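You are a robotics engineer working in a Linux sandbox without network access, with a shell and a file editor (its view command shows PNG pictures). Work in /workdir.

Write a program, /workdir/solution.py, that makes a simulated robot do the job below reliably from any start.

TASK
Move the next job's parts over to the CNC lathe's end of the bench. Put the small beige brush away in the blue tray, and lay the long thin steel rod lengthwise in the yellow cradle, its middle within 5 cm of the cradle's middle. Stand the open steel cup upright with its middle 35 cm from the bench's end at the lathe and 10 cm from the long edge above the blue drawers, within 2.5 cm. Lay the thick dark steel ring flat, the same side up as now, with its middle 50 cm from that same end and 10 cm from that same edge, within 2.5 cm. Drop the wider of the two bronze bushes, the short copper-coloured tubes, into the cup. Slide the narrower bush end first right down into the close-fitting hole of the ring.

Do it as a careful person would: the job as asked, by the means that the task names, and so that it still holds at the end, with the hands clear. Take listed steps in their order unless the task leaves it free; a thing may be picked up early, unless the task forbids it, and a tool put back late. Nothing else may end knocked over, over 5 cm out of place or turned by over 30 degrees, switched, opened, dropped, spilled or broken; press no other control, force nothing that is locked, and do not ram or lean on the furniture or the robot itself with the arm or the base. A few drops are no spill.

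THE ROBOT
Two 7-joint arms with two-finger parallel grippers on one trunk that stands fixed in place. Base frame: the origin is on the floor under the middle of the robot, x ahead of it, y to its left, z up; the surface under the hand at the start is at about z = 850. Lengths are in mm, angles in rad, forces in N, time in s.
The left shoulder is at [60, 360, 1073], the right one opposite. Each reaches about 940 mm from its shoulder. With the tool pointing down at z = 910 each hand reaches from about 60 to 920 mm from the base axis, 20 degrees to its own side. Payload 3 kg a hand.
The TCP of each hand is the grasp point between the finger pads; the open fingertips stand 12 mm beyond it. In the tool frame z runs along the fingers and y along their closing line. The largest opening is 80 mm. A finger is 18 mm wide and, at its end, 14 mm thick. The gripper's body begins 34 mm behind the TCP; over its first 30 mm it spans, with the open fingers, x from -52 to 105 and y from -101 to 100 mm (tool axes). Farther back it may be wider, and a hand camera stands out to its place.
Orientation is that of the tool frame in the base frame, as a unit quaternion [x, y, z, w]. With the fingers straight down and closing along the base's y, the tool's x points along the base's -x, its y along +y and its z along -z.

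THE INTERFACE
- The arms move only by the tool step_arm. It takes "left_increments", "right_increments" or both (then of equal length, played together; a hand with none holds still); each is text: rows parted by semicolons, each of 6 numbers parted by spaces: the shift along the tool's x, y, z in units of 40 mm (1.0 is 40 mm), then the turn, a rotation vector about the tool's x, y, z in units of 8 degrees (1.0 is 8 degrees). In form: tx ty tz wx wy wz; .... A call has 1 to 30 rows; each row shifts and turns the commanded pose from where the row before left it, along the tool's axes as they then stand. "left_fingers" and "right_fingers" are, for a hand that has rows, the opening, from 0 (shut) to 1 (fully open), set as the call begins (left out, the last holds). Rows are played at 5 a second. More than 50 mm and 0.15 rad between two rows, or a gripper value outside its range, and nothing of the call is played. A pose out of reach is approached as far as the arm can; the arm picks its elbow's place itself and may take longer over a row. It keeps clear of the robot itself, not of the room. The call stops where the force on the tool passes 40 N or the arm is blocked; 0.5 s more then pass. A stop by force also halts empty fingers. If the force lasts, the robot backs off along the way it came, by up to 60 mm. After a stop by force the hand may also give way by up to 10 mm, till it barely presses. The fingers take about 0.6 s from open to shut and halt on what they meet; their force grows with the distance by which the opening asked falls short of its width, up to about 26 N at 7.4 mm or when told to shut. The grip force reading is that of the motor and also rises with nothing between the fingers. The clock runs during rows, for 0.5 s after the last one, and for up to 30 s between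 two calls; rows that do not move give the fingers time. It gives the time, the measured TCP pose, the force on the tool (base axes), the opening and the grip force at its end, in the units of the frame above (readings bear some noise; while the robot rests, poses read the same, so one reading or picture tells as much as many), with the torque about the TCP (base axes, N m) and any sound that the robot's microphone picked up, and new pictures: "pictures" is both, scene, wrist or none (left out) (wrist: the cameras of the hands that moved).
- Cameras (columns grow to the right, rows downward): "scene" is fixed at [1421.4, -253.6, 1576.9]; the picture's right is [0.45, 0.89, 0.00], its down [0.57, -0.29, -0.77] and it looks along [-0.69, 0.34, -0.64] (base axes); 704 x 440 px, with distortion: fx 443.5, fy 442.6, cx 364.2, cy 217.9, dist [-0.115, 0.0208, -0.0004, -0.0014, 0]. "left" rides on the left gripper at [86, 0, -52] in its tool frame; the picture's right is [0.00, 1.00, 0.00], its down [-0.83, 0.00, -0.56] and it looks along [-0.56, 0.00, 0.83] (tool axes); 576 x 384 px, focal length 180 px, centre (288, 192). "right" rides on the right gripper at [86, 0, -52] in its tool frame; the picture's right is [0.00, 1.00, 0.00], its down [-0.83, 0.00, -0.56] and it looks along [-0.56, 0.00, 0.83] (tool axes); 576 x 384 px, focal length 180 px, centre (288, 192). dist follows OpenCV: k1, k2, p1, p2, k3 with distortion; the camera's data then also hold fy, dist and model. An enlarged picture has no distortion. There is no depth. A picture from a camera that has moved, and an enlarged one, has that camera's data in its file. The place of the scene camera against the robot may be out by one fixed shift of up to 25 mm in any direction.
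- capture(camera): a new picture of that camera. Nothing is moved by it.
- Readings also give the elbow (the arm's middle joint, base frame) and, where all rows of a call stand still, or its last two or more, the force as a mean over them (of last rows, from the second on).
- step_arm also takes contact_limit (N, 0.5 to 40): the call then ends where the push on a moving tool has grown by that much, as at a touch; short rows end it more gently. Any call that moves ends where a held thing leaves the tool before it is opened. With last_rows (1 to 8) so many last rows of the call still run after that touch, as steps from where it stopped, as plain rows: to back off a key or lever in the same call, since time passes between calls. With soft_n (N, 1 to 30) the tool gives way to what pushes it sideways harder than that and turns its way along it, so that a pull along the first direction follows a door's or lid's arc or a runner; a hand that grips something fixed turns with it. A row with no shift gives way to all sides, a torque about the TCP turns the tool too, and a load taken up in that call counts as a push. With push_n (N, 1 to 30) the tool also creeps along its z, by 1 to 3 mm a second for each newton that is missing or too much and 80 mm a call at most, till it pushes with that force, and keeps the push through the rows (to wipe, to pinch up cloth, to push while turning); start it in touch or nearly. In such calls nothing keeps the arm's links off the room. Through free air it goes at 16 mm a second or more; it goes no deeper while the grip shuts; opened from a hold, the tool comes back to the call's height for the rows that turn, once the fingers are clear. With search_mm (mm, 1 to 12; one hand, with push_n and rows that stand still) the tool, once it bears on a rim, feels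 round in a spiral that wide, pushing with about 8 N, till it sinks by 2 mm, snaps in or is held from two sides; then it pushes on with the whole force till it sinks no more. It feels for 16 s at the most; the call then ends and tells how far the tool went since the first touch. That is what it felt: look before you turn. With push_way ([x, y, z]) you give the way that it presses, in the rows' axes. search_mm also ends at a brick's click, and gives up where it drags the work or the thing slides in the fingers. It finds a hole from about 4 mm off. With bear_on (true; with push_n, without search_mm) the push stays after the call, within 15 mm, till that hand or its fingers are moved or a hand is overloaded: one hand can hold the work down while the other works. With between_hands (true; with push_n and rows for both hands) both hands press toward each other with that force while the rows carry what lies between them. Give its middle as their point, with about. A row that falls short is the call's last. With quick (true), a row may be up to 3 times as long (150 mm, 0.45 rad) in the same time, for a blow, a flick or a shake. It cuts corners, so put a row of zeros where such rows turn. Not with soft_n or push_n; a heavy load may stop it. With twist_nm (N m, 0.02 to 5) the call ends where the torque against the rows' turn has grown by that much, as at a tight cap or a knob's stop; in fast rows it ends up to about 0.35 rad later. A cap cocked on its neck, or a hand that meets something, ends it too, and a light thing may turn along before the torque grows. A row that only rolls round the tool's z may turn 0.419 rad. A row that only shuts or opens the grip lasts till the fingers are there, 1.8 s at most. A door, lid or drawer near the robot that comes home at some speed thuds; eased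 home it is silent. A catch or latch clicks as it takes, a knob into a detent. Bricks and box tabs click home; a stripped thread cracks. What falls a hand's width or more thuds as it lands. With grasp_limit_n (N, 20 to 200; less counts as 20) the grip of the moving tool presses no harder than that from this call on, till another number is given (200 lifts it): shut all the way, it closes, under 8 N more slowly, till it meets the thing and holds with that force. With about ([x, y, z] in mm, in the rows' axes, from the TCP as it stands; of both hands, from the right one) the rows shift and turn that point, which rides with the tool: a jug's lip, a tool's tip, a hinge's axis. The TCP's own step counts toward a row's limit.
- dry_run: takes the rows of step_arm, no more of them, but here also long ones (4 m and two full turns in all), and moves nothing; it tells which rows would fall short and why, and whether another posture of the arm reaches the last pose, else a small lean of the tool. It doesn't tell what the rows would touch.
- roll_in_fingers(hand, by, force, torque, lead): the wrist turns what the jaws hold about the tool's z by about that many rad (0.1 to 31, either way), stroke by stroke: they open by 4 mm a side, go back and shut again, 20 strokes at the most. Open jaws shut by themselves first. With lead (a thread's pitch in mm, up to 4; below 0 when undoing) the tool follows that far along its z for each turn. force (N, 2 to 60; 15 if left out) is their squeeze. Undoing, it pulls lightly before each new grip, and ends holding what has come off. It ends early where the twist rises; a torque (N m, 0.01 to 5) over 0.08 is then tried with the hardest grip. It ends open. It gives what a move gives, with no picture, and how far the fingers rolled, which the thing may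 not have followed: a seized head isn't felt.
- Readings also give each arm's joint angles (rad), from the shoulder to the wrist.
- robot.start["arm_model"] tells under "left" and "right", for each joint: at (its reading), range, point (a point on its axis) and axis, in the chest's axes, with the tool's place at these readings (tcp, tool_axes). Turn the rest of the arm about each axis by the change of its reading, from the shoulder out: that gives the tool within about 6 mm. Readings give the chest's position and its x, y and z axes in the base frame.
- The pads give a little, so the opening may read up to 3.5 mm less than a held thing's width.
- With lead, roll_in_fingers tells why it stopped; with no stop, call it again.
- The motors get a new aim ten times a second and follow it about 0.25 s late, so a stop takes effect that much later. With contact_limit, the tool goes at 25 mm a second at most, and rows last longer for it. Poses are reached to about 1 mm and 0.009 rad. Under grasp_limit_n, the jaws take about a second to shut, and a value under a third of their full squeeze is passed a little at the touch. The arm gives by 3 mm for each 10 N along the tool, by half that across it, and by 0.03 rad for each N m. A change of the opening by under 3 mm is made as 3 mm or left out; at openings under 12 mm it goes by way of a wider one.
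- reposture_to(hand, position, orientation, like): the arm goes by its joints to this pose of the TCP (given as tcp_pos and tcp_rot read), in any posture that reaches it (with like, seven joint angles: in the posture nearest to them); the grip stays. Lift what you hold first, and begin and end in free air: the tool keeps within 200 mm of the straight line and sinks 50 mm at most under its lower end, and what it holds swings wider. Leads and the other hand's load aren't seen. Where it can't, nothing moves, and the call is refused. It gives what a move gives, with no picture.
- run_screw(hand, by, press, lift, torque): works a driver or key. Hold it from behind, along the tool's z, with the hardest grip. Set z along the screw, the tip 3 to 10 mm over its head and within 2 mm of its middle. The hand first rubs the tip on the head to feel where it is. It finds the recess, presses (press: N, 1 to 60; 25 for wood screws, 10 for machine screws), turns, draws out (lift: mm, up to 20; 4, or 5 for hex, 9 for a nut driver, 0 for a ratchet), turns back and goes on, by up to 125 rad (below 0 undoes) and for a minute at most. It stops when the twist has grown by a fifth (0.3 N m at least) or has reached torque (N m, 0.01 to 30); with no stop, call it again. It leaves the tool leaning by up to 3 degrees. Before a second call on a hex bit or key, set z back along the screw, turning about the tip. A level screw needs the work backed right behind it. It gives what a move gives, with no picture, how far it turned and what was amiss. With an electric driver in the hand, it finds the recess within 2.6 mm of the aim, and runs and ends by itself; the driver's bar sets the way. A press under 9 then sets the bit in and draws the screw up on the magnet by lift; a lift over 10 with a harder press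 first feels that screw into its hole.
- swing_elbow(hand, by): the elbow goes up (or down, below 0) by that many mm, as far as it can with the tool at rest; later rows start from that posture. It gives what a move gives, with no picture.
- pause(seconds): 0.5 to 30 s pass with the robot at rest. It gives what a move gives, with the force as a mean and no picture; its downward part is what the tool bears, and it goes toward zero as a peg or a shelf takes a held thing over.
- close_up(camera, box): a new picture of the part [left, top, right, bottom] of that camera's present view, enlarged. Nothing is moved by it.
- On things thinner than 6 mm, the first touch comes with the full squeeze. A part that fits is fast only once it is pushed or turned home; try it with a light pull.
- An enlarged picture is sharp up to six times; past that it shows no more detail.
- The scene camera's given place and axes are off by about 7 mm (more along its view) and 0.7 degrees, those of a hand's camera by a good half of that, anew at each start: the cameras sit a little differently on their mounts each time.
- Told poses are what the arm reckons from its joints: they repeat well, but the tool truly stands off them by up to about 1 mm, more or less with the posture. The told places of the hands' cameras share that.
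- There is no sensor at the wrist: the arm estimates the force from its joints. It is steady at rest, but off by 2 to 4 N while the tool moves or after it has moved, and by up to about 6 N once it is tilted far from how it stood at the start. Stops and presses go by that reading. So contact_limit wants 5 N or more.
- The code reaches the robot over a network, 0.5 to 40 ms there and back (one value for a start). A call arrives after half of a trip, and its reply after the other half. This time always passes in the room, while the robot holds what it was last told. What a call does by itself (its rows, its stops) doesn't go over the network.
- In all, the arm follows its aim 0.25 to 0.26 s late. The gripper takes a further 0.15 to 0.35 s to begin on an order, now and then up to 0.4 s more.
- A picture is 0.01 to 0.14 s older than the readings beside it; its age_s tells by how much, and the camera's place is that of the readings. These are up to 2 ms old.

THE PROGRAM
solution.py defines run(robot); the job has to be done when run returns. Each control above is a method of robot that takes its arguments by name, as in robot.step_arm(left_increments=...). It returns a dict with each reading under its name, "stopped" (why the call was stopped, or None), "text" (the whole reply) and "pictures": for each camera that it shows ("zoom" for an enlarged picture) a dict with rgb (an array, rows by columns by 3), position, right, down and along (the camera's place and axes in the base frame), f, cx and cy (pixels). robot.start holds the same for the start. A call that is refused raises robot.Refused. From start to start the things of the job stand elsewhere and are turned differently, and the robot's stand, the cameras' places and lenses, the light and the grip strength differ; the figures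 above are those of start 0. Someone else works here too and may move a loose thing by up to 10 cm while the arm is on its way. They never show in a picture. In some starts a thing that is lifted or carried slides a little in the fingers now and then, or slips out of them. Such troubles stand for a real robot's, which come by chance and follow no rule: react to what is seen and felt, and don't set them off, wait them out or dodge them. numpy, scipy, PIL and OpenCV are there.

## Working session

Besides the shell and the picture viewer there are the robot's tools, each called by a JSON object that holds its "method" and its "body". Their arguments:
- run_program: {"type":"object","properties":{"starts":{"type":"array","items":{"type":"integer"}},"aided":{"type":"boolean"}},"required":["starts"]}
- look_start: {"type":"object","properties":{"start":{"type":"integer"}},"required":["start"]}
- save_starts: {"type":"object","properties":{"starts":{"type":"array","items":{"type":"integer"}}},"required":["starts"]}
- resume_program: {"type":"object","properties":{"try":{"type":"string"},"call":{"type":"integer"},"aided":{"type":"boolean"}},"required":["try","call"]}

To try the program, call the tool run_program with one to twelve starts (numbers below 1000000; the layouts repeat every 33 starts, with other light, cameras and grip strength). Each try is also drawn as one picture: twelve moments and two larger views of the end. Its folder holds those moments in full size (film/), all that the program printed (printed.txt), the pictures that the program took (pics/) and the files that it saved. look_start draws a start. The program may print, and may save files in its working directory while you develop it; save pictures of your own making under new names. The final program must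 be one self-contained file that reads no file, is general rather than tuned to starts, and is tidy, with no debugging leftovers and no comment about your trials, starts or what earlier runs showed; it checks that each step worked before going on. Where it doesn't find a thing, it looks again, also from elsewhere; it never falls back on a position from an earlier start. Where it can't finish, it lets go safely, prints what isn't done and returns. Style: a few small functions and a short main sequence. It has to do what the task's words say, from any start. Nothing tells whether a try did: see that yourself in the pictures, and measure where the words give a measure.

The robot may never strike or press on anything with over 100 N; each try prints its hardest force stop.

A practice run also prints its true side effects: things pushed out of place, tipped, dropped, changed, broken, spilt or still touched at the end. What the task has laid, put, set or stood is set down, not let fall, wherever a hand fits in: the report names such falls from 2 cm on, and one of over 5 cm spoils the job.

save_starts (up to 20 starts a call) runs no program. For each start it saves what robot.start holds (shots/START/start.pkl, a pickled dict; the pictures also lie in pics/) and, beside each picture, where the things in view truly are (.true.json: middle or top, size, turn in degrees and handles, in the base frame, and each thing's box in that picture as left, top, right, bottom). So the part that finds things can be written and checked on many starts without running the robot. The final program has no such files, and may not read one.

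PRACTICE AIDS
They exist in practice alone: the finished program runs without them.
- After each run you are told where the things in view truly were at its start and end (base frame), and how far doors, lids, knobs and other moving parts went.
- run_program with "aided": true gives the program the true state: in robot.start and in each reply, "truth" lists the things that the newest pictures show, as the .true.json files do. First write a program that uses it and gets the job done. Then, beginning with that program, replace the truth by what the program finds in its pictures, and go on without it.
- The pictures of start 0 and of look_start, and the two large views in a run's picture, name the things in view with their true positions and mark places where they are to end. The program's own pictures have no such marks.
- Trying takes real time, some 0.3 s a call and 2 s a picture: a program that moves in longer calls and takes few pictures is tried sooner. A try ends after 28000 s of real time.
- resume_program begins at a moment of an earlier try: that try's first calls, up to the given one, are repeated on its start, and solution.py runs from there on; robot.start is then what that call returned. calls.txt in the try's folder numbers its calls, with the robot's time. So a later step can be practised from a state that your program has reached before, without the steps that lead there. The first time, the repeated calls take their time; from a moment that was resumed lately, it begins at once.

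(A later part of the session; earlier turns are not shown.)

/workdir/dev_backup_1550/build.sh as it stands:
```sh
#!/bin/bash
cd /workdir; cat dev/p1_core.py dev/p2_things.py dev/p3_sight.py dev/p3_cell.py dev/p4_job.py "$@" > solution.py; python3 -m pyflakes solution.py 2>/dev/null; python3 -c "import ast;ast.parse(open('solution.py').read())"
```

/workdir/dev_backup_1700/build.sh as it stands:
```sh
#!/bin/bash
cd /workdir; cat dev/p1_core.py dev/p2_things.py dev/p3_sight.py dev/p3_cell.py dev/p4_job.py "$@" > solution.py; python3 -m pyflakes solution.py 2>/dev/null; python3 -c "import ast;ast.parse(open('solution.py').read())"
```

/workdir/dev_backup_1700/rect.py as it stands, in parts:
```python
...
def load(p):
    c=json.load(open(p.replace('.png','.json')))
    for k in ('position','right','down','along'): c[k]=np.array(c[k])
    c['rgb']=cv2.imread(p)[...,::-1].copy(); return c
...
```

{"method": "run_program", "body": {"starts": [20,21,22,23,24,25,26,27,28,29]}}

```text
start 20: the program ran to its end; ended at 505 s after 223 calls; force stops 0; side effects: none; picture: runs/039_start20/film.png
truly, at the start (base frame, mm): small hand brush middle [790.0, -250.0, 877.0], turned 0.0 degrees; bush tray top [853.0, 41.0, 854.0], turned -115.0 degrees; long drift middle [705.0, 221.0, 858.0], turned -90.0 degrees; yellow cradle seat top [790.0, -250.0, 877.0], turned -90.0 degrees; steel housing middle [612.0, 236.0, 880.0], turned 161.0 degrees; bench front strip top [645.0, 50.0, 850.0], turned -90.0 degrees; ring gauge middle [633.0, 22.0, 862.0], turned 91.0 degrees; large bronze bush middle [680.0, 110.0, 867.0], turned -90.0 degrees; small bronze bush middle [621.0, -63.0, 867.0], turned 36.0 degrees; ring gauge bore top [633.0, 22.0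, 850.0], turned 91.0 degrees
truly, at the end (base frame, mm): small hand brush middle [846.0, 25.0, 871.0], turned 28.0 degrees; bush tray top [853.0, 41.0, 854.0], turned -115.0 degrees; long drift middle [789.0, -247.0, 868.0], turned 90.0 degrees; yellow cradle seat top [790.0, -250.0, 877.0], turned -90.0 degrees; steel housing middle [620.0, -296.0, 880.0], turned 99.0 degrees; bench front strip top [645.0, 50.0, 850.0], turned -90.0 degrees; ring gauge middle [615.0, -142.0, 862.0], turned 91.0 degrees; large bronze bush middle [619.0, -295.0, 875.0], turned -120.0 degrees; small bronze bush middle [616.0, -142.0, 867.0], turned -27.0 degrees; ring gauge bore top [615.0, -142.0, 850.0], turned 91.0 degrees; lathe emergency stop middle [440.0, -645.0, 1205.0], slid to 0.0 (shut 0.0, open 7.0); lube button middle [400.0, -662.0, 1078.0], slid to -0.0 (shut 0.0, open 4.0); spindle jog button middle [500.0, -662.0, 1078.0], slid to -0.0 (shut 0.0, open 4.0); turret index button middle [600.0, -662.0, 1078.0], slid to -0.0 (shut 0.0, open 4.0); work light switch middle [610.0, -657.0, 1208.0], turned to 30.0 degrees (shut -30.0, open 30.0)
truly, parts that move: right bench drawer slides from 0 (shut) to 400 (open) mm: 0 at the start, 0 to 0 on the way, 0 at the end; turret index button slides from 0 (shut) to 4 (open) mm: -0 at the start, -0 to -0 on the way, -0 at the end; chuck button slides from 0 (shut) to 4 (open) mm: -0 at the start, -0 to -0 on the way, -0 at the end; work light switch turns from -30 (shut) to 30 (open) degrees: 30 at the start, 30 to 30 on the way, 30 at the end; spindle jog button slides from 0 (shut) to 4 (open) mm: -0 at the start, -0 to -0 on the way, -0 at the end; lathe emergency stop slides from 0 (shut) to 7 (open) mm: 0 at the start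, 0 to 0 on the way, 0 at the end; lube button slides from 0 (shut) to 4 (open) mm: -0 at the start, -0 to -0 on the way, -0 at the end; left bench drawer slides from 0 (shut) to 400 (open) mm: 0 at the start, 0 to 0 on the way, 0 at the end
Trying again, as the cup was lost on the way.

start 21: the program ran to its end; ended at 540 s after 234 calls; force stops 0; side effects: none; picture: runs/039_start21/film.png
truly, at the start (base frame, mm): small hand brush middle [790.0, -200.0, 877.0], turned 0.0 degrees; bush tray top [916.0, 161.0, 854.0], turned 117.0 degrees; long drift middle [687.0, 386.0, 858.0], turned -172.0 degrees; yellow cradle seat top [790.0, -200.0, 877.0], turned -90.0 degrees; steel housing middle [590.0, 235.0, 880.0], turned -18.0 degrees; bench front strip top [645.0, 100.0, 850.0], turned -90.0 degrees; ring gauge middle [575.0, -128.0, 862.0], turned 9.0 degrees; large bronze bush middle [703.0, 187.0, 867.0], turned 2.0 degrees; small bronze bush middle [555.0, 153.0, 867.0], turned 158.0 degrees; ring gauge bore top [575.0, -128.0, 850.0], turned 9.0 degrees; yellow cradle middle [790.0, -200.0, 881.0], turned -90.0 degrees
truly, at the end (base frame, mm): small hand brush middle [909.0, 177.0, 871.0], turned -15.0 degrees; bush tray top [916.0, 161.0, 854.0], turned 117.0 degrees; long drift middle [791.0, -212.0, 868.0], turned -90.0 degrees; yellow cradle seat top [790.0, -200.0, 877.0], turned -90.0 degrees; steel housing middle [622.0, -244.0, 880.0], turned -47.0 degrees; bench front strip top [645.0, 100.0, 850.0], turned -90.0 degrees; ring gauge middle [619.0, -90.0, 862.0], turned 25.0 degrees; large bronze bush middle [623.0, -244.0, 875.0], turned -81.0 degrees; small bronze bush middle [619.0, -90.0, 867.0],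 turned 153.0 degrees; ring gauge bore top [619.0, -90.0, 850.0], turned 25.0 degrees; lube button middle [400.0, -612.0, 1078.0], slid to -0.0 (shut 0.0, open 4.0); lathe emergency stop middle [440.0, -595.0, 1205.0], slid to 0.0 (shut 0.0, open 7.0); spindle jog button middle [500.0, -612.0, 1078.0], slid to -0.0 (shut 0.0, open 4.0); turret index button middle [600.0, -612.0, 1078.0], slid to -0.0 (shut 0.0, open 4.0); work light switch middle [610.0, -607.0, 1208.0], turned to 30.0 degrees (shut -30.0, open 30.0); chuck button middle [700.0, -612.0, 1078.0], slid to -0.0 (shut 0.0, open 4.0)
truly, parts that move: turret index button slides from 0 (shut) to 4 (open) mm: -0 at the start, -0 to -0 on the way, -0 at the end; chuck button slides from 0 (shut) to 4 (open) mm: -0 at the start, -0 to -0 on the way, -0 at the end; work light switch turns from -30 (shut) to 30 (open) degrees: 30 at the start, 30 to 30 on the way, 30 at the end; spindle jog button slides from 0 (shut) to 4 (open) mm: -0 at the start, -0 to -0 on the way, -0 at the end; cycle stop button slides from 0 (shut) to 4 (open) mm: -0 at the start, -0 to -0 on the way, -0 at the end; lube button slides from 0 (shut) to 4 (open) mm: -0 at the start, -0 to -0 on the way, -0 at the end; lathe emergency stop slides from 0 (shut) to 7 (open) mm: 0 at the start, 0 to 0 on the way, 0 at the end; left bench drawer slides from 0 (shut) to 400 (open) mm: 0 at the start, 0 to 0 on the way, 0 at the end
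Trying again, as the brush was lost on the way.
Trying again, as the narrow bush was lost on the way.

start 22: the program ran to its end; ended at 545 s after 234 calls; force stops 0; side effects: bush tray was pushed out of place; picture: runs/039_start22/film.png
truly, at the start (base frame, mm): small hand brush middle [790.0, -150.0, 877.0], turned 0.0 degrees; bush tray top [872.0, 284.0, 854.0], turned 177.0 degrees; long drift middle [695.0, 530.0, 858.0], turned 94.0 degrees; yellow cradle seat top [790.0, -150.0, 877.0], turned -90.0 degrees; steel housing middle [616.0, -15.0, 880.0], turned -178.0 degrees; bench front strip top [645.0, 150.0, 850.0], turned -90.0 degrees; ring gauge middle [602.0, 103.0, 862.0], turned -153.0 degrees; large bronze bush middle [637.0, 305.0, 867.0], turned -99.0 degrees; small bronze bush middle [543.0, 368.0, 867.0], turned -115.0 degrees; ring gauge bore top [602.0, 103.0, 850.0], turned -153.0 degrees; yellow cradle middle [790.0, -150.0, 881.0], turned -90.0 degrees; right bench drawer middle [697.0, -167.0, 734.0], slid to 0.0 (shut 0.0, open 400.0)
truly, at the end (base frame, mm): small hand brush middle [708.0, 89.0, 874.0], turned -93.0 degrees; bush tray top [745.0, 53.0, 859.0], turned 87.0 degrees; long drift middle [788.0, -154.0, 883.0], turned 93.0 degrees; yellow cradle seat top [790.0, -183.0, 877.0], turned -87.0 degrees; steel housing middle [620.0, -198.0, 880.0], turned 167.0 degrees; bench front strip top [645.0, 150.0, 850.0], turned -90.0 degrees; ring gauge middle [620.0, -45.0, 862.0], turned -169.0 degrees; large bronze bush middle [618.0, -197.0, 875.0], turned -99.0 degrees; small bronze bush middle [620.0, -45.0, 867.0], turned -129.0 degrees; ring gauge bore top [620.0, -45.0, 850.0],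 turned -169.0 degrees; lube button middle [400.0, -562.0, 1078.0], slid to -0.0 (shut 0.0, open 4.0); lathe emergency stop middle [440.0, -545.0, 1205.0], slid to 0.0 (shut 0.0, open 7.0); spindle jog button middle [500.0, -562.0, 1078.0], slid to -0.0 (shut 0.0, open 4.0); turret index button middle [600.0, -562.0, 1078.0], slid to -0.0 (shut 0.0, open 4.0); work light switch middle [610.0, -557.0, 1208.0], turned to 30.0 degrees (shut -30.0, open 30.0); chuck button middle [700.0, -562.0, 1078.0], slid to -0.0 (shut 0.0, open 4.0)
truly, parts that move: right bench drawer slides from 0 (shut) to 400 (open) mm: 0 at the start, 0 to 0 on the way, 0 at the end; turret index button slides from 0 (shut) to 4 (open) mm: -0 at the start, -0 to -0 on the way, -0 at the end; chuck button slides from 0 (shut) to 4 (open) mm: -0 at the start, -0 to -0 on the way, -0 at the end; work light switch turns from -30 (shut) to 30 (open) degrees: 30 at the start, 30 to 30 on the way, 30 at the end; spindle jog button slides from 0 (shut) to 4 (open) mm: -0 at the start, -0 to -0 on the way, -0 at the end; cycle stop button slides from 0 (shut) to 4 (open) mm: -0 at the start, -0 to -0 on the way, -0 at the end; lube button slides from 0 (shut) to 4 (open) mm: -0 at the start, -0 to -0 on the way, -0 at the end; lathe emergency stop slides from 0 (shut) to 7 (open) mm: 0 at the start, 0 to 0 on the way, 0 at the end
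Trying again, as the brush was not set down.
Trying again, as the tray is not where it was.
Trying again, as the rod was lost on the way.

start 23: the program ran to its end; ended at 496 s after 212 calls; force stops 0; side effects: none; picture: runs/039_start23/film.png
truly, at the start (base frame, mm): small hand brush middle [790.0, -200.0, 877.0], turned 0.0 degrees; bush tray top [853.0, 163.0, 854.0], turned 76.0 degrees; long drift middle [610.0, 393.0, 858.0], turned -23.0 degrees; yellow cradle seat top [790.0, -200.0, 877.0], turned -90.0 degrees; steel housing middle [560.0, -63.0, 880.0], turned -25.0 degrees; bench front strip top [645.0, 100.0, 850.0], turned -90.0 degrees; ring gauge middle [706.0, 78.0, 862.0], turned -91.0 degrees; large bronze bush middle [641.0, 212.0, 867.0], turned 16.0 degrees; small bronze bush middle [625.0, 66.0, 867.0], turned -65.0 degrees; ring gauge bore top [706.0, 78.0, 850.0], turned -91.0 degrees; yellow cradle middle [790.0, -200.0, 881.0], turned -90.0 degrees; work light switch middle [610.0, -607.0, 1208.0], turned to 30.0 degrees (shut -30.0, open 30.0)
truly, at the end (base frame, mm): small hand brush middle [855.0, 162.0, 871.0], turned -8.0 degrees; bush tray top [853.0, 163.0, 854.0], turned 76.0 degrees; long drift middle [790.0, -189.0, 868.0], turned 90.0 degrees; yellow cradle seat top [790.0, -200.0, 877.0], turned -90.0 degrees; steel housing middle [621.0, -248.0, 880.0], turned -40.0 degrees; bench front strip top [645.0, 100.0, 850.0], turned -90.0 degrees; ring gauge middle [616.0, -95.0, 862.0], turned -90.0 degrees; large bronze bush middle [619.0, -249.0, 875.0], turned -60.0 degrees; small bronze bush middle [616.0, -95.0, 867.0], turned -51.0 degrees; ring gauge bore top [616.0, -95.0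, 850.0], turned -90.0 degrees; lube button middle [400.0, -612.0, 1078.0], slid to -0.0 (shut 0.0, open 4.0); lathe emergency stop middle [440.0, -595.0, 1205.0], slid to 0.0 (shut 0.0, open 7.0); spindle jog button middle [500.0, -612.0, 1078.0], slid to -0.0 (shut 0.0, open 4.0); turret index button middle [600.0, -612.0, 1078.0], slid to -0.0 (shut 0.0, open 4.0); work light switch middle [610.0, -607.0, 1208.0], turned to 30.0 degrees (shut -30.0, open 30.0); chuck button middle [700.0, -612.0, 1078.0], slid to -0.0 (shut 0.0, open 4.0)
truly, parts that move: work light switch turns from -30 (shut) to 30 (open) degrees: 30 at the start, 30 to 30 on the way, 30 at the end; turret index button slides from 0 (shut) to 4 (open) mm: -0 at the start, -0 to -0 on the way, -0 at the end; chuck button slides from 0 (shut) to 4 (open) mm: -0 at the start, -0 to -0 on the way, -0 at the end; spindle jog button slides from 0 (shut) to 4 (open) mm: -0 at the start, -0 to -0 on the way, -0 at the end; cycle stop button slides from 0 (shut) to 4 (open) mm: -0 at the start, -0 to -0 on the way, -0 at the end; lube button slides from 0 (shut) to 4 (open) mm: -0 at the start, -0 to -0 on the way, -0 at the end; lathe emergency stop slides from 0 (shut) to 7 (open) mm: 0 at the start, 0 to 0 on the way, 0 at the end; kitchen scale tare button slides from 0 (shut) to 2 (open) mm: -0 at the start, -0 to -0 on the way, -0 at the end

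start 24: the program ran to its end; ended at 521 s after 232 calls; force stops 0; side effects: none; picture: runs/039_start24/film.png
truly, at the start (base frame, mm): small hand brush middle [790.0, -200.0, 877.0], turned 0.0 degrees; bush tray top [924.0, 337.0, 854.0], turned 169.0 degrees; long drift middle [693.0, 470.0, 858.0], turned -174.0 degrees; yellow cradle seat top [790.0, -200.0, 877.0], turned -90.0 degrees; steel housing middle [589.0, -87.0, 880.0], turned -127.0 degrees; bench front strip top [645.0, 100.0, 850.0], turned -90.0 degrees; ring gauge middle [742.0, 77.0, 862.0], turned 20.0 degrees; large bronze bush middle [646.0, 238.0, 867.0], turned 144.0 degrees; small bronze bush middle [583.0, 247.0, 867.0], turned 21.0 degrees; ring gauge bore top [742.0, 77.0, 850.0], turned 20.0 degrees; yellow cradle middle [790.0, -200.0, 881.0], turned -90.0 degrees; kitchen scale tare button middle [804.0, 595.0, 869.0], slid to -0.0 (shut 0.0, open 2.0); left bench drawer middle [697.0, 417.0, 734.0], slid to 0.0 (shut 0.0, open 400.0); blue bush tray middle [924.0, 337.0, 865.0], turned 169.0 degrees; right bench drawer middle [697.0, -217.0, 734.0], slid to 0.0 (shut 0.0, open 400.0); lathe emergency stop middle [440.0, -595.0, 1205.0], slid to 0.0 (shut 0.0, open 7.0)
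truly, at the end (base frame, mm): small hand brush middle [911.0, 347.0, 871.0], turned -167.0 degrees; bush tray top [924.0, 337.0, 854.0], turned 169.0 degrees; long drift middle [790.0, -208.0, 868.0], turned -90.0 degrees; yellow cradle seat top [790.0, -200.0, 877.0], turned -90.0 degrees; steel housing middle [619.0, -253.0, 880.0], turned -142.0 degrees; bench front strip top [645.0, 100.0, 850.0], turned -90.0 degrees; ring gauge middle [614.0, -105.0, 862.0], turned 20.0 degrees; large bronze bush middle [619.0, -253.0, 875.0], turned 129.0 degrees; small bronze bush middle [614.0, -105.0, 867.0], turned -24.0 degrees; ring gauge bore top [614.0, -105.0, 850.0], turned 20.0 degrees; lube button middle [400.0, -612.0, 1078.0], slid to -0.0 (shut 0.0, open 4.0); lathe emergency stop middle [440.0, -595.0, 1205.0], slid to 0.0 (shut 0.0, open 7.0); spindle jog button middle [500.0, -612.0, 1078.0], slid to -0.0 (shut 0.0, open 4.0); turret index button middle [600.0, -612.0, 1078.0], slid to -0.0 (shut 0.0, open 4.0); work light switch middle [610.0, -607.0, 1208.0], turned to 30.0 degrees (shut -30.0, open 30.0); chuck button middle [700.0, -612.0, 1078.0], slid to -0.0 (shut 0.0, open 4.0)
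truly, parts that move: kitchen scale tare button slides from 0 (shut) to 2 (open) mm: -0 at the start, -0 to -0 on the way, -0 at the end; left bench drawer slides from 0 (shut) to 400 (open) mm: 0 at the start, 0 to 0 on the way, 0 at the end; right bench drawer slides from 0 (shut) to 400 (open) mm: 0 at the start, 0 to 0 on the way, 0 at the end; lathe emergency stop slides from 0 (shut) to 7 (open) mm: 0 at the start, 0 to 0 on the way, 0 at the end; turret index button slides from 0 (shut) to 4 (open) mm: -0 at the start, -0 to -0 on the way, -0 at the end; chuck button slides from 0 (shut) to 4 (open) mm: -0 at the start, -0 to -0 on the way, -0 at the end; work light switch turns from -30 (shut) to 30 (open) degrees: 30 at the start, 30 to 30 on the way, 30 at the end; spindle jog button slides from 0 (shut) to 4 (open) mm: -0 at the start, -0 to -0 on the way, -0 at the end

start 25: the program ran to its end; ended at 514 s after 227 calls; force stops 0; side effects: none; picture: runs/039_start25/film.png
truly, at the start (base frame, mm): small hand brush middle [790.0, -200.0, 877.0], turned 0.0 degrees; bush tray top [910.0, 137.0, 854.0], turned -55.0 degrees; long drift middle [742.0, 249.0, 858.0], turned -93.0 degrees; yellow cradle seat top [790.0, -200.0, 877.0], turned -90.0 degrees; steel housing middle [598.0, -180.0, 880.0], turned 96.0 degrees; bench front strip top [645.0, 100.0, 850.0], turned -90.0 degrees; ring gauge middle [634.0, -43.0, 862.0], turned -127.0 degrees; large bronze bush middle [648.0, 294.0, 867.0], turned -69.0 degrees; small bronze bush middle [623.0, 137.0, 867.0], turned 13.0 degrees; ring gauge bore top [634.0, -43.0, 850.0], turned -127.0 degrees; work light switch middle [610.0, -607.0, 1208.0], turned to 30.0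 degrees (shut -30.0, open 30.0); yellow cradle middle [790.0, -200.0, 881.0], turned -90.0 degrees; speed dial middle [750.0, -607.0, 1208.0], turned to 0.0 degrees (shut -50.0, open 50.0); turret index button middle [600.0, -612.0, 1078.0], slid to -0.0 (shut 0.0, open 4.0); lathe emergency stop middle [440.0, -595.0, 1205.0], slid to 0.0 (shut 0.0, open 7.0); chuck button middle [700.0, -612.0, 1078.0], slid to -0.0 (shut 0.0, open 4.0)
truly, at the end (base frame, mm): small hand brush middle [909.0, 154.0, 871.0], turned -43.0 degrees; bush tray top [910.0, 137.0, 854.0], turned -55.0 degrees; long drift middle [789.0, -192.0, 868.0], turned 90.0 degrees; yellow cradle seat top [790.0, -200.0, 877.0], turned -90.0 degrees; steel housing middle [620.0, -252.0, 880.0], turned 95.0 degrees; bench front strip top [645.0, 100.0, 850.0], turned -90.0 degrees; ring gauge middle [616.0, -98.0, 862.0], turned -113.0 degrees; large bronze bush middle [620.0, -252.0, 875.0], turned -99.0 degrees; small bronze bush middle [616.0, -98.0, 867.0], turned 10.0 degrees; ring gauge bore top [616.0, -98.0, 850.0], turned -113.0 degrees; lube button middle [400.0, -612.0, 1078.0], slid to -0.0 (shut 0.0, open 4.0); lathe emergency stop middle [440.0, -595.0, 1205.0], slid to 0.0 (shut 0.0, open 7.0); spindle jog button middle [500.0, -612.0, 1078.0], slid to -0.0 (shut 0.0, open 4.0); turret index button middle [600.0, -612.0, 1078.0], slid to -0.0 (shut 0.0, open 4.0); work light switch middle [610.0, -607.0, 1208.0], turned to 30.0 degrees (shut -30.0, open 30.0); chuck button middle [700.0, -612.0, 1078.0], slid to -0.0 (shut 0.0, open 4.0)
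truly, parts that move: work light switch turns from -30 (shut) to 30 (open) degrees: 30 at the start, 30 to 30 on the way, 30 at the end; speed dial turns from -50 (shut) to 50 (open) degrees: 0 at the start, 0 to 0 on the way, 0 at the end; turret index button slides from 0 (shut) to 4 (open) mm: -0 at the start, -0 to -0 on the way, -0 at the end; lathe emergency stop slides from 0 (shut) to 7 (open) mm: 0 at the start, 0 to 0 on the way, 0 at the end; chuck button slides from 0 (shut) to 4 (open) mm: -0 at the start, -0 to -0 on the way, -0 at the end; spindle jog button slides from 0 (shut) to 4 (open) mm: -0 at the start, -0 to -0 on the way, -0 at the end; cycle stop button slides from 0 (shut) to 4 (open) mm: -0 at the start, -0 to -0 on the way, -0 at the end; lube button slides from 0 (shut) to 4 (open) mm: -0 at the start, -0 to -0 on the way, -0 at the end

start 26: the program ran to its end; ended at 500 s after 214 calls; force stops 0; side effects: none; picture: runs/039_start26/film.png
truly, at the start (base frame, mm): small hand brush middle [790.0, -150.0, 877.0], turned 0.0 degrees; bush tray top [938.0, 263.0, 854.0], turned -29.0 degrees; long drift middle [685.0, 399.0, 858.0], turned 4.0 degrees; yellow cradle seat top [790.0, -150.0, 877.0], turned -90.0 degrees; steel housing middle [673.0, 72.0, 880.0], turned -174.0 degrees; bench front strip top [645.0, 150.0, 850.0], turned -90.0 degrees; ring gauge middle [570.0, 217.0, 862.0], turned 143.0 degrees; large bronze bush middle [774.0, 213.0, 867.0], turned -149.0 degrees; small bronze bush middle [660.0, 335.0, 867.0], turned -68.0 degrees; ring gauge bore top [570.0, 217.0, 850.0], turned 143.0 degrees; yellow cradle middle [790.0, -150.0, 881.0], turned -90.0 degrees
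truly, at the end (base frame, mm): small hand brush middle [937.0, 253.0, 871.0], turned -41.0 degrees; bush tray top [938.0, 263.0, 854.0], turned -29.0 degrees; long drift middle [690.0, -146.0, 866.0], turned 51.0 degrees; yellow cradle seat top [790.0, -150.0, 877.0], turned -90.0 degrees; steel housing middle [673.0, 72.0, 880.0], turned -174.0 degrees; bench front strip top [645.0, 150.0, 850.0], turned -90.0 degrees; ring gauge middle [616.0, -49.0, 862.0], turned 129.0 degrees; large bronze bush middle [774.0, 213.0, 867.0], turned -149.0 degrees; small bronze bush middle [616.0, -49.0, 867.0], turned -132.0 degrees; ring gauge bore top [616.0, -49.0, 850.0], turned 129.0 degrees; lube button middle [400.0, -562.0, 1078.0], slid to -0.0 (shut 0.0, open 4.0); lathe emergency stop middle [440.0, -545.0, 1205.0], slid to 0.0 (shut 0.0, open 7.0); spindle jog button middle [500.0, -562.0, 1078.0], slid to -0.0 (shut 0.0, open 4.0); turret index button middle [600.0, -562.0, 1078.0], slid to -0.0 (shut 0.0, open 4.0); work light switch middle [610.0, -557.0, 1208.0], turned to 30.0 degrees (shut -30.0, open 30.0); chuck button middle [700.0, -562.0, 1078.0], slid to -0.0 (shut 0.0, open 4.0)
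truly, parts that move: turret index button slides from 0 (shut) to 4 (open) mm: -0 at the start, -0 to -0 on the way, -0 at the end; chuck button slides from 0 (shut) to 4 (open) mm: -0 at the start, -0 to -0 on the way, -0 at the end; work light switch turns from -30 (shut) to 30 (open) degrees: 30 at the start, 30 to 30 on the way, 30 at the end; spindle jog button slides from 0 (shut) to 4 (open) mm: -0 at the start, -0 to -0 on the way, -0 at the end; cycle stop button slides from 0 (shut) to 4 (open) mm: -0 at the start, -0 to -0 on the way, -0 at the end; lube button slides from 0 (shut) to 4 (open) mm: -0 at the start, -0 to -0 on the way, -0 at the end; lathe emergency stop slides from 0 (shut) to 7 (open) mm: 0 at the start, 0 to 0 on the way, 0 at the end; left bench drawer slides from 0 (shut) to 400 (open) mm: 0 at the start, 0 to 0 on the way, 0 at the end
Trying again, as the rod was lost on the way.
Trying again, as the rod was lost on the way.
Trying again, as the rod was lost on the way.
Not done: no hand can bring the rod to its place
Not done: no hand can bring the cup to its place
Not done: no hand can bring the cup to its place

start 27: the program ran to its end; ended at 466 s after 194 calls; force stops 0; side effects: none; picture: runs/039_start27/film.png
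truly, at the start (base frame, mm): small hand brush middle [790.0, -150.0, 877.0], turned 0.0 degrees; bush tray top [884.0, 151.0, 854.0], turned -86.0 degrees; long drift middle [619.0, 534.0, 858.0], turned 35.0 degrees; yellow cradle seat top [790.0, -150.0, 877.0], turned -90.0 degrees; steel housing middle [553.0, 94.0, 880.0], turned 116.0 degrees; bench front strip top [645.0, 150.0, 850.0], turned -90.0 degrees; ring gauge middle [691.0, 103.0, 862.0], turned 2.0 degrees; large bronze bush middle [632.0, 256.0, 867.0], turned -50.0 degrees; small bronze bush middle [546.0, 350.0, 867.0], turned 35.0 degrees; ring gauge bore top [691.0, 103.0, 850.0], turned 2.0 degrees; lathe emergency stop middle [440.0, -545.0, 1205.0], slid to 0.0 (shut 0.0, open 7.0); yellow cradle middle [790.0, -150.0, 881.0], turned -90.0 degrees; left bench drawer middle [697.0, 467.0, 734.0], slid to 0.0 (shut 0.0, open 400.0); spindle jog button middle [500.0, -562.0, 1078.0], slid to -0.0 (shut 0.0, open 4.0); kitchen scale tare button middle [804.0, 645.0, 869.0], slid to -0.0 (shut 0.0, open 2.0); turret index button middle [600.0, -562.0, 1078.0], slid to -0.0 (shut 0.0, open 4.0)
truly, at the end (base frame, mm): small hand brush middle [893.0, 165.0, 871.0], turned -62.0 degrees; bush tray top [884.0, 151.0, 854.0], turned -86.0 degrees; long drift middle [790.0, -156.0, 868.0], turned -90.0 degrees; yellow cradle seat top [790.0, -150.0, 877.0], turned -90.0 degrees; steel housing middle [622.0, -195.0, 880.0], turned 87.0 degrees; bench front strip top [645.0, 150.0, 850.0], turned -90.0 degrees; ring gauge middle [624.0, -41.0, 862.0], turned 1.0 degrees; large bronze bush middle [622.0, -196.0, 875.0], turned -125.0 degrees; small bronze bush middle [624.0, -41.0, 867.0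], turned 20.0 degrees; ring gauge bore top [624.0, -41.0, 850.0], turned 1.0 degrees; lube button middle [400.0, -562.0, 1078.0], slid to -0.0 (shut 0.0, open 4.0); lathe emergency stop middle [440.0, -545.0, 1205.0], slid to 0.0 (shut 0.0, open 7.0); spindle jog button middle [500.0, -562.0, 1078.0], slid to -0.0 (shut 0.0, open 4.0); turret index button middle [600.0, -562.0, 1078.0], slid to -0.0 (shut 0.0, open 4.0); chuck button middle [700.0, -562.0, 1078.0], slid to -0.0 (shut 0.0, open 4.0)
truly, parts that move: lathe emergency stop slides from 0 (shut) to 7 (open) mm: 0 at the start, 0 to 0 on the way, 0 at the end; left bench drawer slides from 0 (shut) to 400 (open) mm: 0 at the start, 0 to 0 on the way, 0 at the end; spindle jog button slides from 0 (shut) to 4 (open) mm: -0 at the start, -0 to -0 on the way, -0 at the end; kitchen scale tare button slides from 0 (shut) to 2 (open) mm: -0 at the start, -0 to -0 on the way, -0 at the end; turret index button slides from 0 (shut) to 4 (open) mm: -0 at the start, -0 to -0 on the way, -0 at the end; chuck button slides from 0 (shut) to 4 (open) mm: -0 at the start, -0 to -0 on the way, -0 at the end; cycle stop button slides from 0 (shut) to 4 (open) mm: -0 at the start, -0 to -0 on the way, -0 at the end; lube button slides from 0 (shut) to 4 (open) mm: -0 at the start, -0 to -0 on the way, -0 at the end

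start 28: the program ran to its end; ended at 353 s after 154 calls; force stops 0; side effects: none; picture: runs/039_start28/film.png
truly, at the start (base frame, mm): small hand brush middle [790.0, -300.0, 877.0], turned 0.0 degrees; bush tray top [874.0, -17.0, 854.0], turned -133.0 degrees; long drift middle [615.0, 165.0, 858.0], turned 2.0 degrees; yellow cradle seat top [790.0, -300.0, 877.0], turned -90.0 degrees; steel housing middle [558.0, -88.0, 880.0], turned 51.0 degrees; bench front strip top [645.0, 0.0, 850.0], turned -90.0 degrees; ring gauge middle [670.0, -52.0, 862.0], turned -102.0 degrees; large bronze bush middle [680.0, 60.0, 867.0], turned -90.0 degrees; small bronze bush middle [650.0, 139.0, 867.0], turned -140.0 degrees; ring gauge bore top [670.0, -52.0, 850.0], turned -102.0 degrees; yellow cradle middle [790.0, -300.0, 881.0], turned -90.0 degrees; work light switch middle [610.0, -707.0, 1208.0], turned to 30.0 degrees (shut -30.0, open 30.0); turret index button middle [600.0, -712.0, 1078.0], slid to -0.0 (shut 0.0, open 4.0); lathe emergency stop middle [440.0, -695.0, 1205.0], slid to 0.0 (shut 0.0, open 7.0); chuck button middle [700.0, -712.0, 1078.0], slid to -0.0 (shut 0.0, open 4.0); speed dial middle [750.0, -707.0, 1208.0], turned to 0.0 degrees (shut -50.0, open 50.0)
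truly, at the end (base frame, mm): small hand brush middle [864.0, -27.0, 871.0], turned 47.0 degrees; bush tray top [874.0, -17.0, 854.0], turned -133.0 degrees; long drift middle [791.0, -294.0, 868.0], turned 90.0 degrees; yellow cradle seat top [790.0, -300.0, 877.0], turned -90.0 degrees; steel housing middle [621.0, -346.0, 880.0], turned 22.0 degrees; bench front strip top [645.0, 0.0, 850.0], turned -90.0 degrees; ring gauge middle [619.0, -193.0, 862.0], turned -114.0 degrees; large bronze bush middle [622.0, -347.0, 875.0], turned -149.0 degrees; small bronze bush middle [620.0, -193.0, 867.0], turned -151.0 degrees; ring gauge bore top [619.0, -193.0, 850.0], turned -114.0 degrees; lathe emergency stop middle [440.0, -695.0, 1205.0], slid to 0.0 (shut 0.0, open 7.0); lube button middle [400.0, -712.0, 1078.0], slid to -0.0 (shut 0.0, open 4.0); spindle jog button middle [500.0, -712.0, 1078.0], slid to -0.0 (shut 0.0, open 4.0); turret index button middle [600.0, -712.0, 1078.0], slid to -0.0 (shut 0.0, open 4.0); work light switch middle [610.0, -707.0, 1208.0], turned to 30.0 degrees (shut -30.0, open 30.0)
truly, parts that move: work light switch turns from -30 (shut) to 30 (open) degrees: 30 at the start, 30 to 30 on the way, 30 at the end; turret index button slides from 0 (shut) to 4 (open) mm: -0 at the start, -0 to -0 on the way, -0 at the end; lathe emergency stop slides from 0 (shut) to 7 (open) mm: 0 at the start, 0 to 0 on the way, 0 at the end; chuck button slides from 0 (shut) to 4 (open) mm: -0 at the start, -0 to -0 on the way, -0 at the end; speed dial turns from -50 (shut) to 50 (open) degrees: 0 at the start, 0 to 0 on the way, 0 at the end; right bench drawer slides from 0 (shut) to 400 (open) mm: 0 at the start, 0 to 0 on the way, 0 at the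 end; lube button slides from 0 (shut) to 4 (open) mm: -0 at the start, -0 to -0 on the way, -0 at the end; spindle jog button slides from 0 (shut) to 4 (open) mm: -0 at the start, -0 to -0 on the way, -0 at the end

start 29: the program ran to its end; ended at 472 s after 205 calls; force stops 0; side effects: none; picture: runs/039_start29/film.png
truly, at the start (base frame, mm): small hand brush middle [790.0, -150.0, 877.0], turned 0.0 degrees; bush tray top [906.0, 296.0, 854.0], turned -114.0 degrees; long drift middle [705.0, 321.0, 858.0], turned -90.0 degrees; yellow cradle seat top [790.0, -150.0, 877.0], turned -90.0 degrees; steel housing middle [584.0, 30.0, 880.0], turned 176.0 degrees; bench front strip top [645.0, 150.0, 850.0], turned -90.0 degrees; ring gauge middle [731.0, 114.0, 862.0], turned 85.0 degrees; large bronze bush middle [773.0, 296.0, 867.0], turned 36.0 degrees; small bronze bush middle [637.0, 402.0, 867.0], turned 82.0 degrees; ring gauge bore top [731.0, 114.0, 850.0], turned 85.0 degrees; work light switch middle [610.0, -557.0, 1208.0], turned to 30.0 degrees (shut -30.0, open 30.0); lathe emergency stop middle [440.0, -545.0, 1205.0], slid to 0.0 (shut 0.0, open 7.0); turret index button middle [600.0, -562.0, 1078.0], slid to -0.0 (shut 0.0, open 4.0); spindle jog button middle [500.0, -562.0, 1078.0], slid to -0.0 (shut 0.0, open 4.0); speed dial middle [750.0, -557.0, 1208.0], turned to 0.0 degrees (shut -50.0, open 50.0); chuck button middle [700.0, -562.0, 1078.0], slid to -0.0 (shut 0.0, open 4.0)
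truly, at the end (base frame, mm): small hand brush middle [910.0, 295.0, 871.0], turned 150.0 degrees; bush tray top [906.0, 296.0, 854.0], turned -114.0 degrees; long drift middle [789.0, -156.0, 868.0], turned -90.0 degrees; yellow cradle seat top [790.0, -150.0, 877.0], turned -90.0 degrees; steel housing middle [621.0, -199.0, 880.0], turned 161.0 degrees; bench front strip top [645.0, 150.0, 850.0], turned -90.0 degrees; ring gauge middle [621.0, -43.0, 862.0], turned 85.0 degrees; large bronze bush middle [620.0, -199.0, 875.0], turned -9.0 degrees; small bronze bush middle [621.0, -43.0, 867.0], turned 67.0 degrees; ring gauge bore top [621.0, -43.0, 850.0], turned 85.0 degrees; lube button middle [400.0, -562.0, 1078.0], slid to -0.0 (shut 0.0, open 4.0); lathe emergency stop middle [440.0, -545.0, 1205.0], slid to 0.0 (shut 0.0, open 7.0); spindle jog button middle [500.0, -562.0, 1078.0], slid to -0.0 (shut 0.0, open 4.0); turret index button middle [600.0, -562.0, 1078.0], slid to -0.0 (shut 0.0, open 4.0); work light switch middle [610.0, -557.0, 1208.0], turned to 30.0 degrees (shut -30.0, open 30.0); chuck button middle [700.0, -562.0, 1078.0], slid to -0.0 (shut 0.0, open 4.0)
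truly, parts that move: work light switch turns from -30 (shut) to 30 (open) degrees: 30 at the start, 30 to 30 on the way, 30 at the end; lathe emergency stop slides from 0 (shut) to 7 (open) mm: 0 at the start, 0 to 0 on the way, 0 at the end; turret index button slides from 0 (shut) to 4 (open) mm: -0 at the start, -0 to -0 on the way, -0 at the end; spindle jog button slides from 0 (shut) to 4 (open) mm: -0 at the start, -0 to -0 on the way, -0 at the end; speed dial turns from -50 (shut) to 50 (open) degrees: 0 at the start, 0 to 0 on the way, 0 at the end; chuck button slides from 0 (shut) to 4 (open) mm: -0 at the start, -0 to -0 on the way, -0 at the end; cycle stop button slides from 0 (shut) to 4 (open) mm: -0 at the start, -0 to -0 on the way, -0 at the end; lube button slides from 0 (shut) to 4 (open) mm: -0 at the start, -0 to -0 on the way, -0 at the end
```

View /workdir/runs/039_start22/film.png

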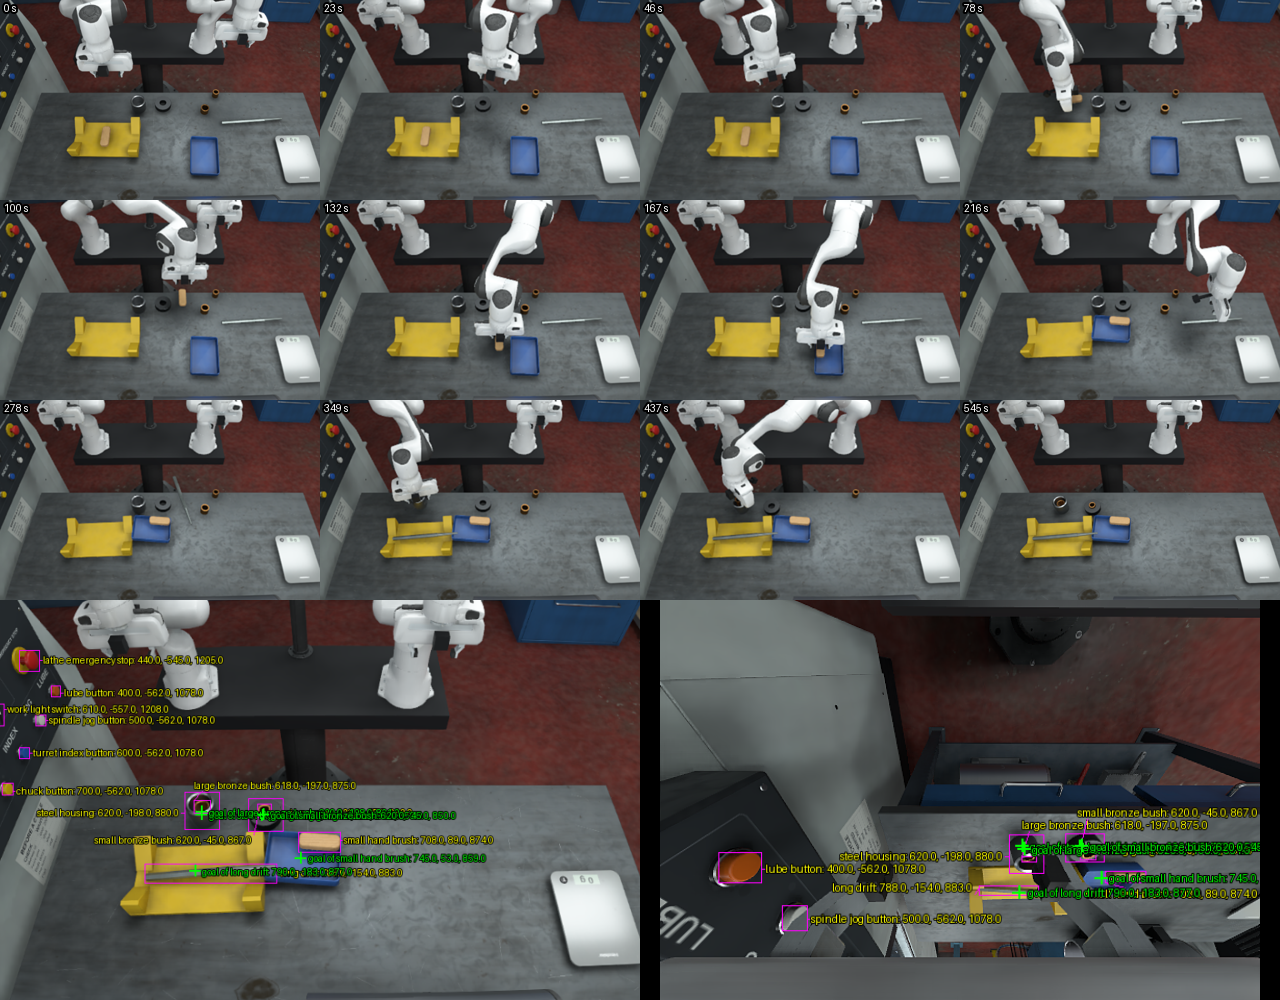

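```bash
cd /workdir; ls runs/039_start22 runs/039_start22/film; sed -n '20,100p' runs/039_start22/calls.txt | awk '{printf "%s:%s:%s ", $1,$2,substr($4,1,4)}'; echo; ls runs/039_start22/pics/*.png | sed 's/.*\///' | tr '\n' ' '
```

```text
runs/039_start22:
calls.txt
film
film.png
pics
printed.txt
solution.py

runs/039_start22/film:
00_0s.png
01_23s.png
02_46s.png
03_78s.png
04_100s.png
05_132s.png
06_167s.png
07_216s.png
08_278s.png
09_349s.png
10_437s.png
11_545s.png
20:45.8:capt 21:50.7:step 22:50.7:capt 23:54.7:step 24:54.8:capt 25:58.6:step 26:58.6:capt 27:62.7:step 28:62.7:capt 29:65.2:step 30:68.1:step 31:69.8:step 32:71.1:step 33:77.6:step 34:84.2:step 35:89.5:step 36:89.6:capt 37:91.6:step 38:94.6:step 39:96.1:step 40:97.8:step 41:100.2:step 42:101.9:step 43:101.9:capt 44:108.4:step 45:109.8:repo 46:112.5:step 47:112.6:capt 48:117.3:step 49:117.3:capt 50:120.0:step 51:122.8:step 52:124.5:step 53:125.7:step 54:132.2:step 55:136.8:step 56:136.8:capt 57:140.5:step 58:142.8:step 59:144.3:step 60:145.5:step 61:149.0:step 62:150.9:step 63:152.8:step 64:152.9:capt 65:157.4:step 66:157.4:capt 67:161.7:step 68:161.8:capt 69:164.3:step 70:167.2:step 71:173.4:step 72:174.9:step 73:178.9:step 74:178.9:capt 75:186.7:step 76:190.9:step 77:190.9:capt 78:193.1:step 79:196.2:step 80:197.5:step 81:199.2:step 82:201.6:step 83:203.1:step 84:203.1:capt 85:208.9:step 86:209.0:capt 87:215.6:step 88:215.6:capt 89:219.6:step 90:219.7:capt 91:221.6:step 92:224.6:step 93:226.3:step 94:229.2:step 95:230.6:step 96:232.5:step 97:232.6:capt 98:234.3:step 99:234.4:capt 100:238.5:step 
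000_left.png 000_right.png 000_scene.png 005_right.png 010_left.png 013_left.png 016_left.png 019_left.png 025_right.png 028_right.png 030_right.png 033_right.png 035_right.png 038_right.png 050_right.png 059_right.png 064_left.png 067_left.png 076_left.png 086_left.png 089_left.png 091_left.png 099_left.png 103_left.png 111_left.png 113_left.png 116_left.png 118_left.png 126_left.png 128_left.png 130_left.png 136_left.png 140_left.png 147_left.png 152_right.png 154_right.png 160_right.png 165_right.png 172_right.png 175_right.png 177_right.png 184_right.png 191_right.png 196_left.png 198_left.png 204_left.png 212_left.png 214_left.png 216_left.png 224_left.png 230_left.png 232_left.png 234_left.png 242_left.png 244_left.png 257_left.png 260_left.png 265_right.png 267_right.png 269_right.png 271_right.png 273_right.png 
```

```bash
cd /workdir; python3 - <<'E'
import cv2,json,numpy as np
ims=[]
for n in ['067','076','086','089','091','099','103','111','113']:
    f='runs/039_start22/pics/%s_left'%n; im=cv2.imread(f+'.png'); c=json.load(open(f+'.json'))
    cv2.putText(im,n+' '+str(np.round(c['position']).astype(int).tolist()),(5,20),0,.6,(0,255,255),2); ims.append(cv2.resize(im,None,fx=.85,fy=.85))
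cv2.imwrite('/tmp/m.png',np.vstack([np.hstack(ims[i:i+3]) for i in (0,3,6)]))
E
```

```text
(no output)
```

View /tmp/m.png

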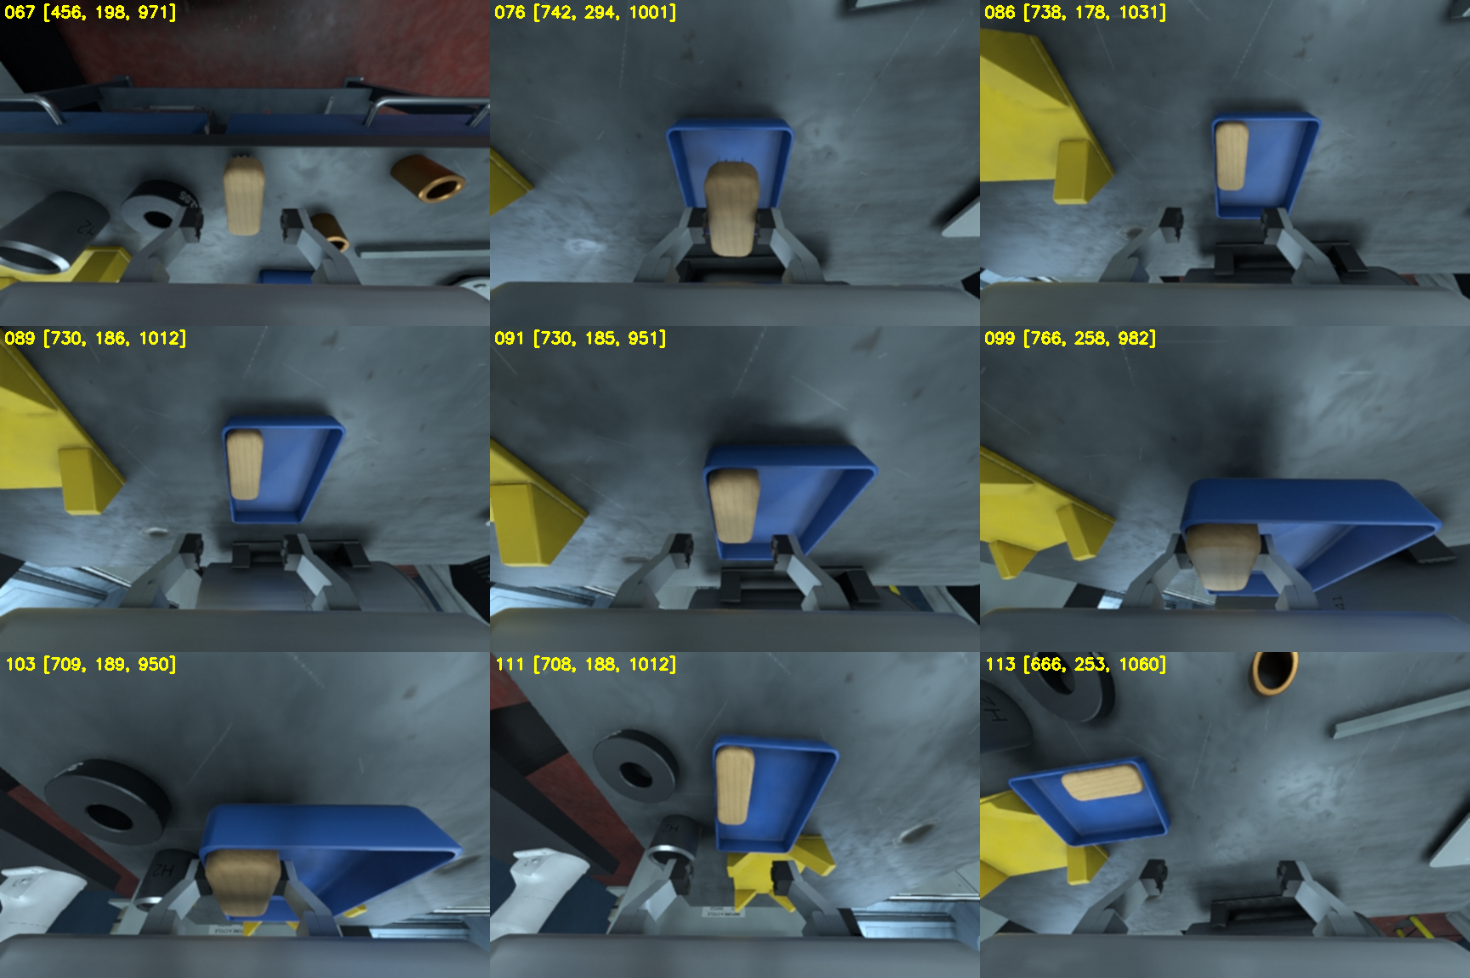

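View /workdir/runs/039_start26/film.png

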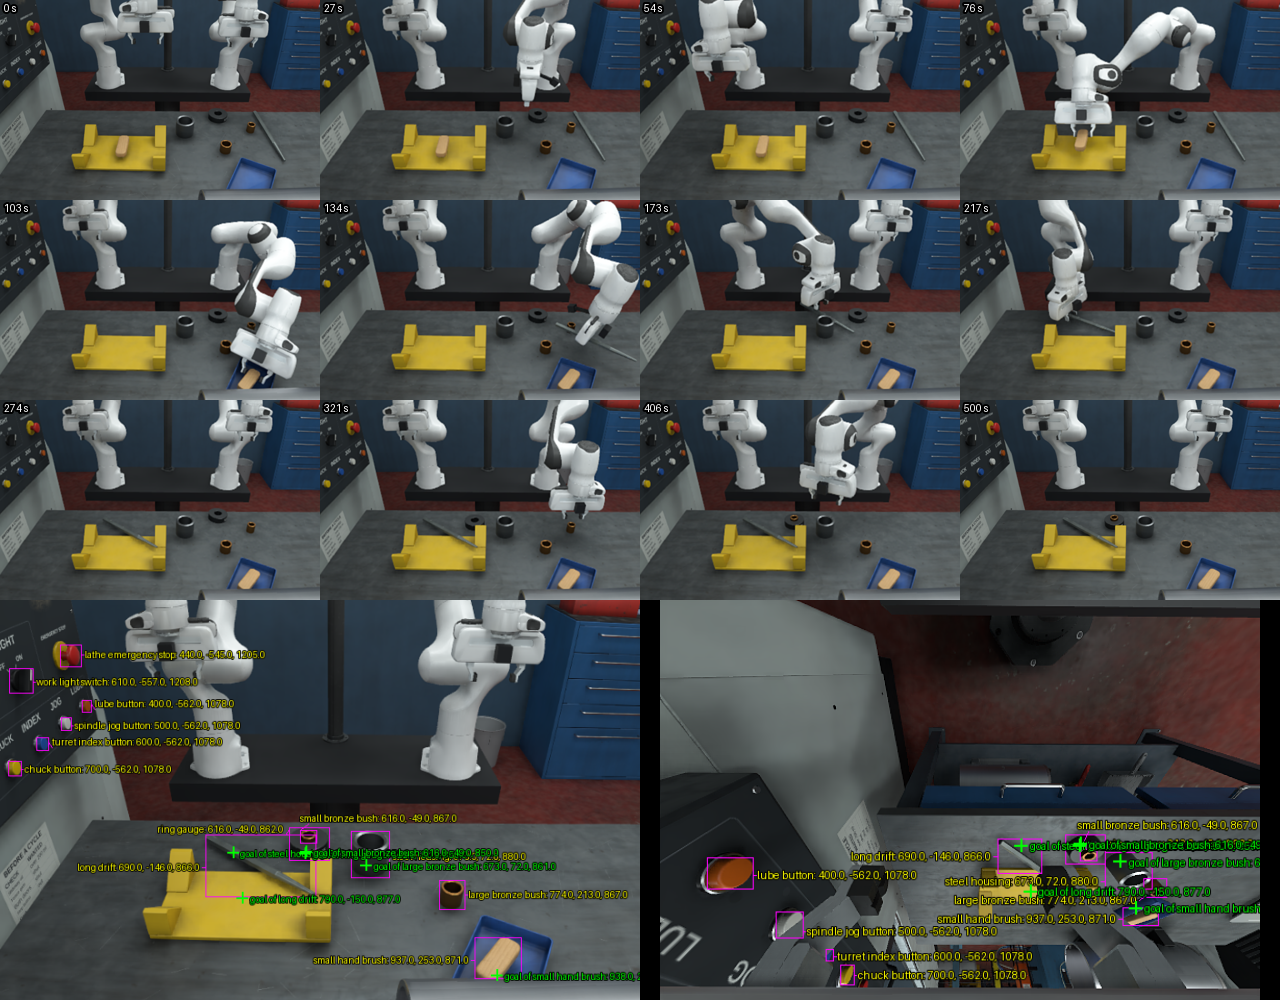

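```bash
cd /workdir; dev/build.sh dev/hooks.py
```

```text
(no output)
```

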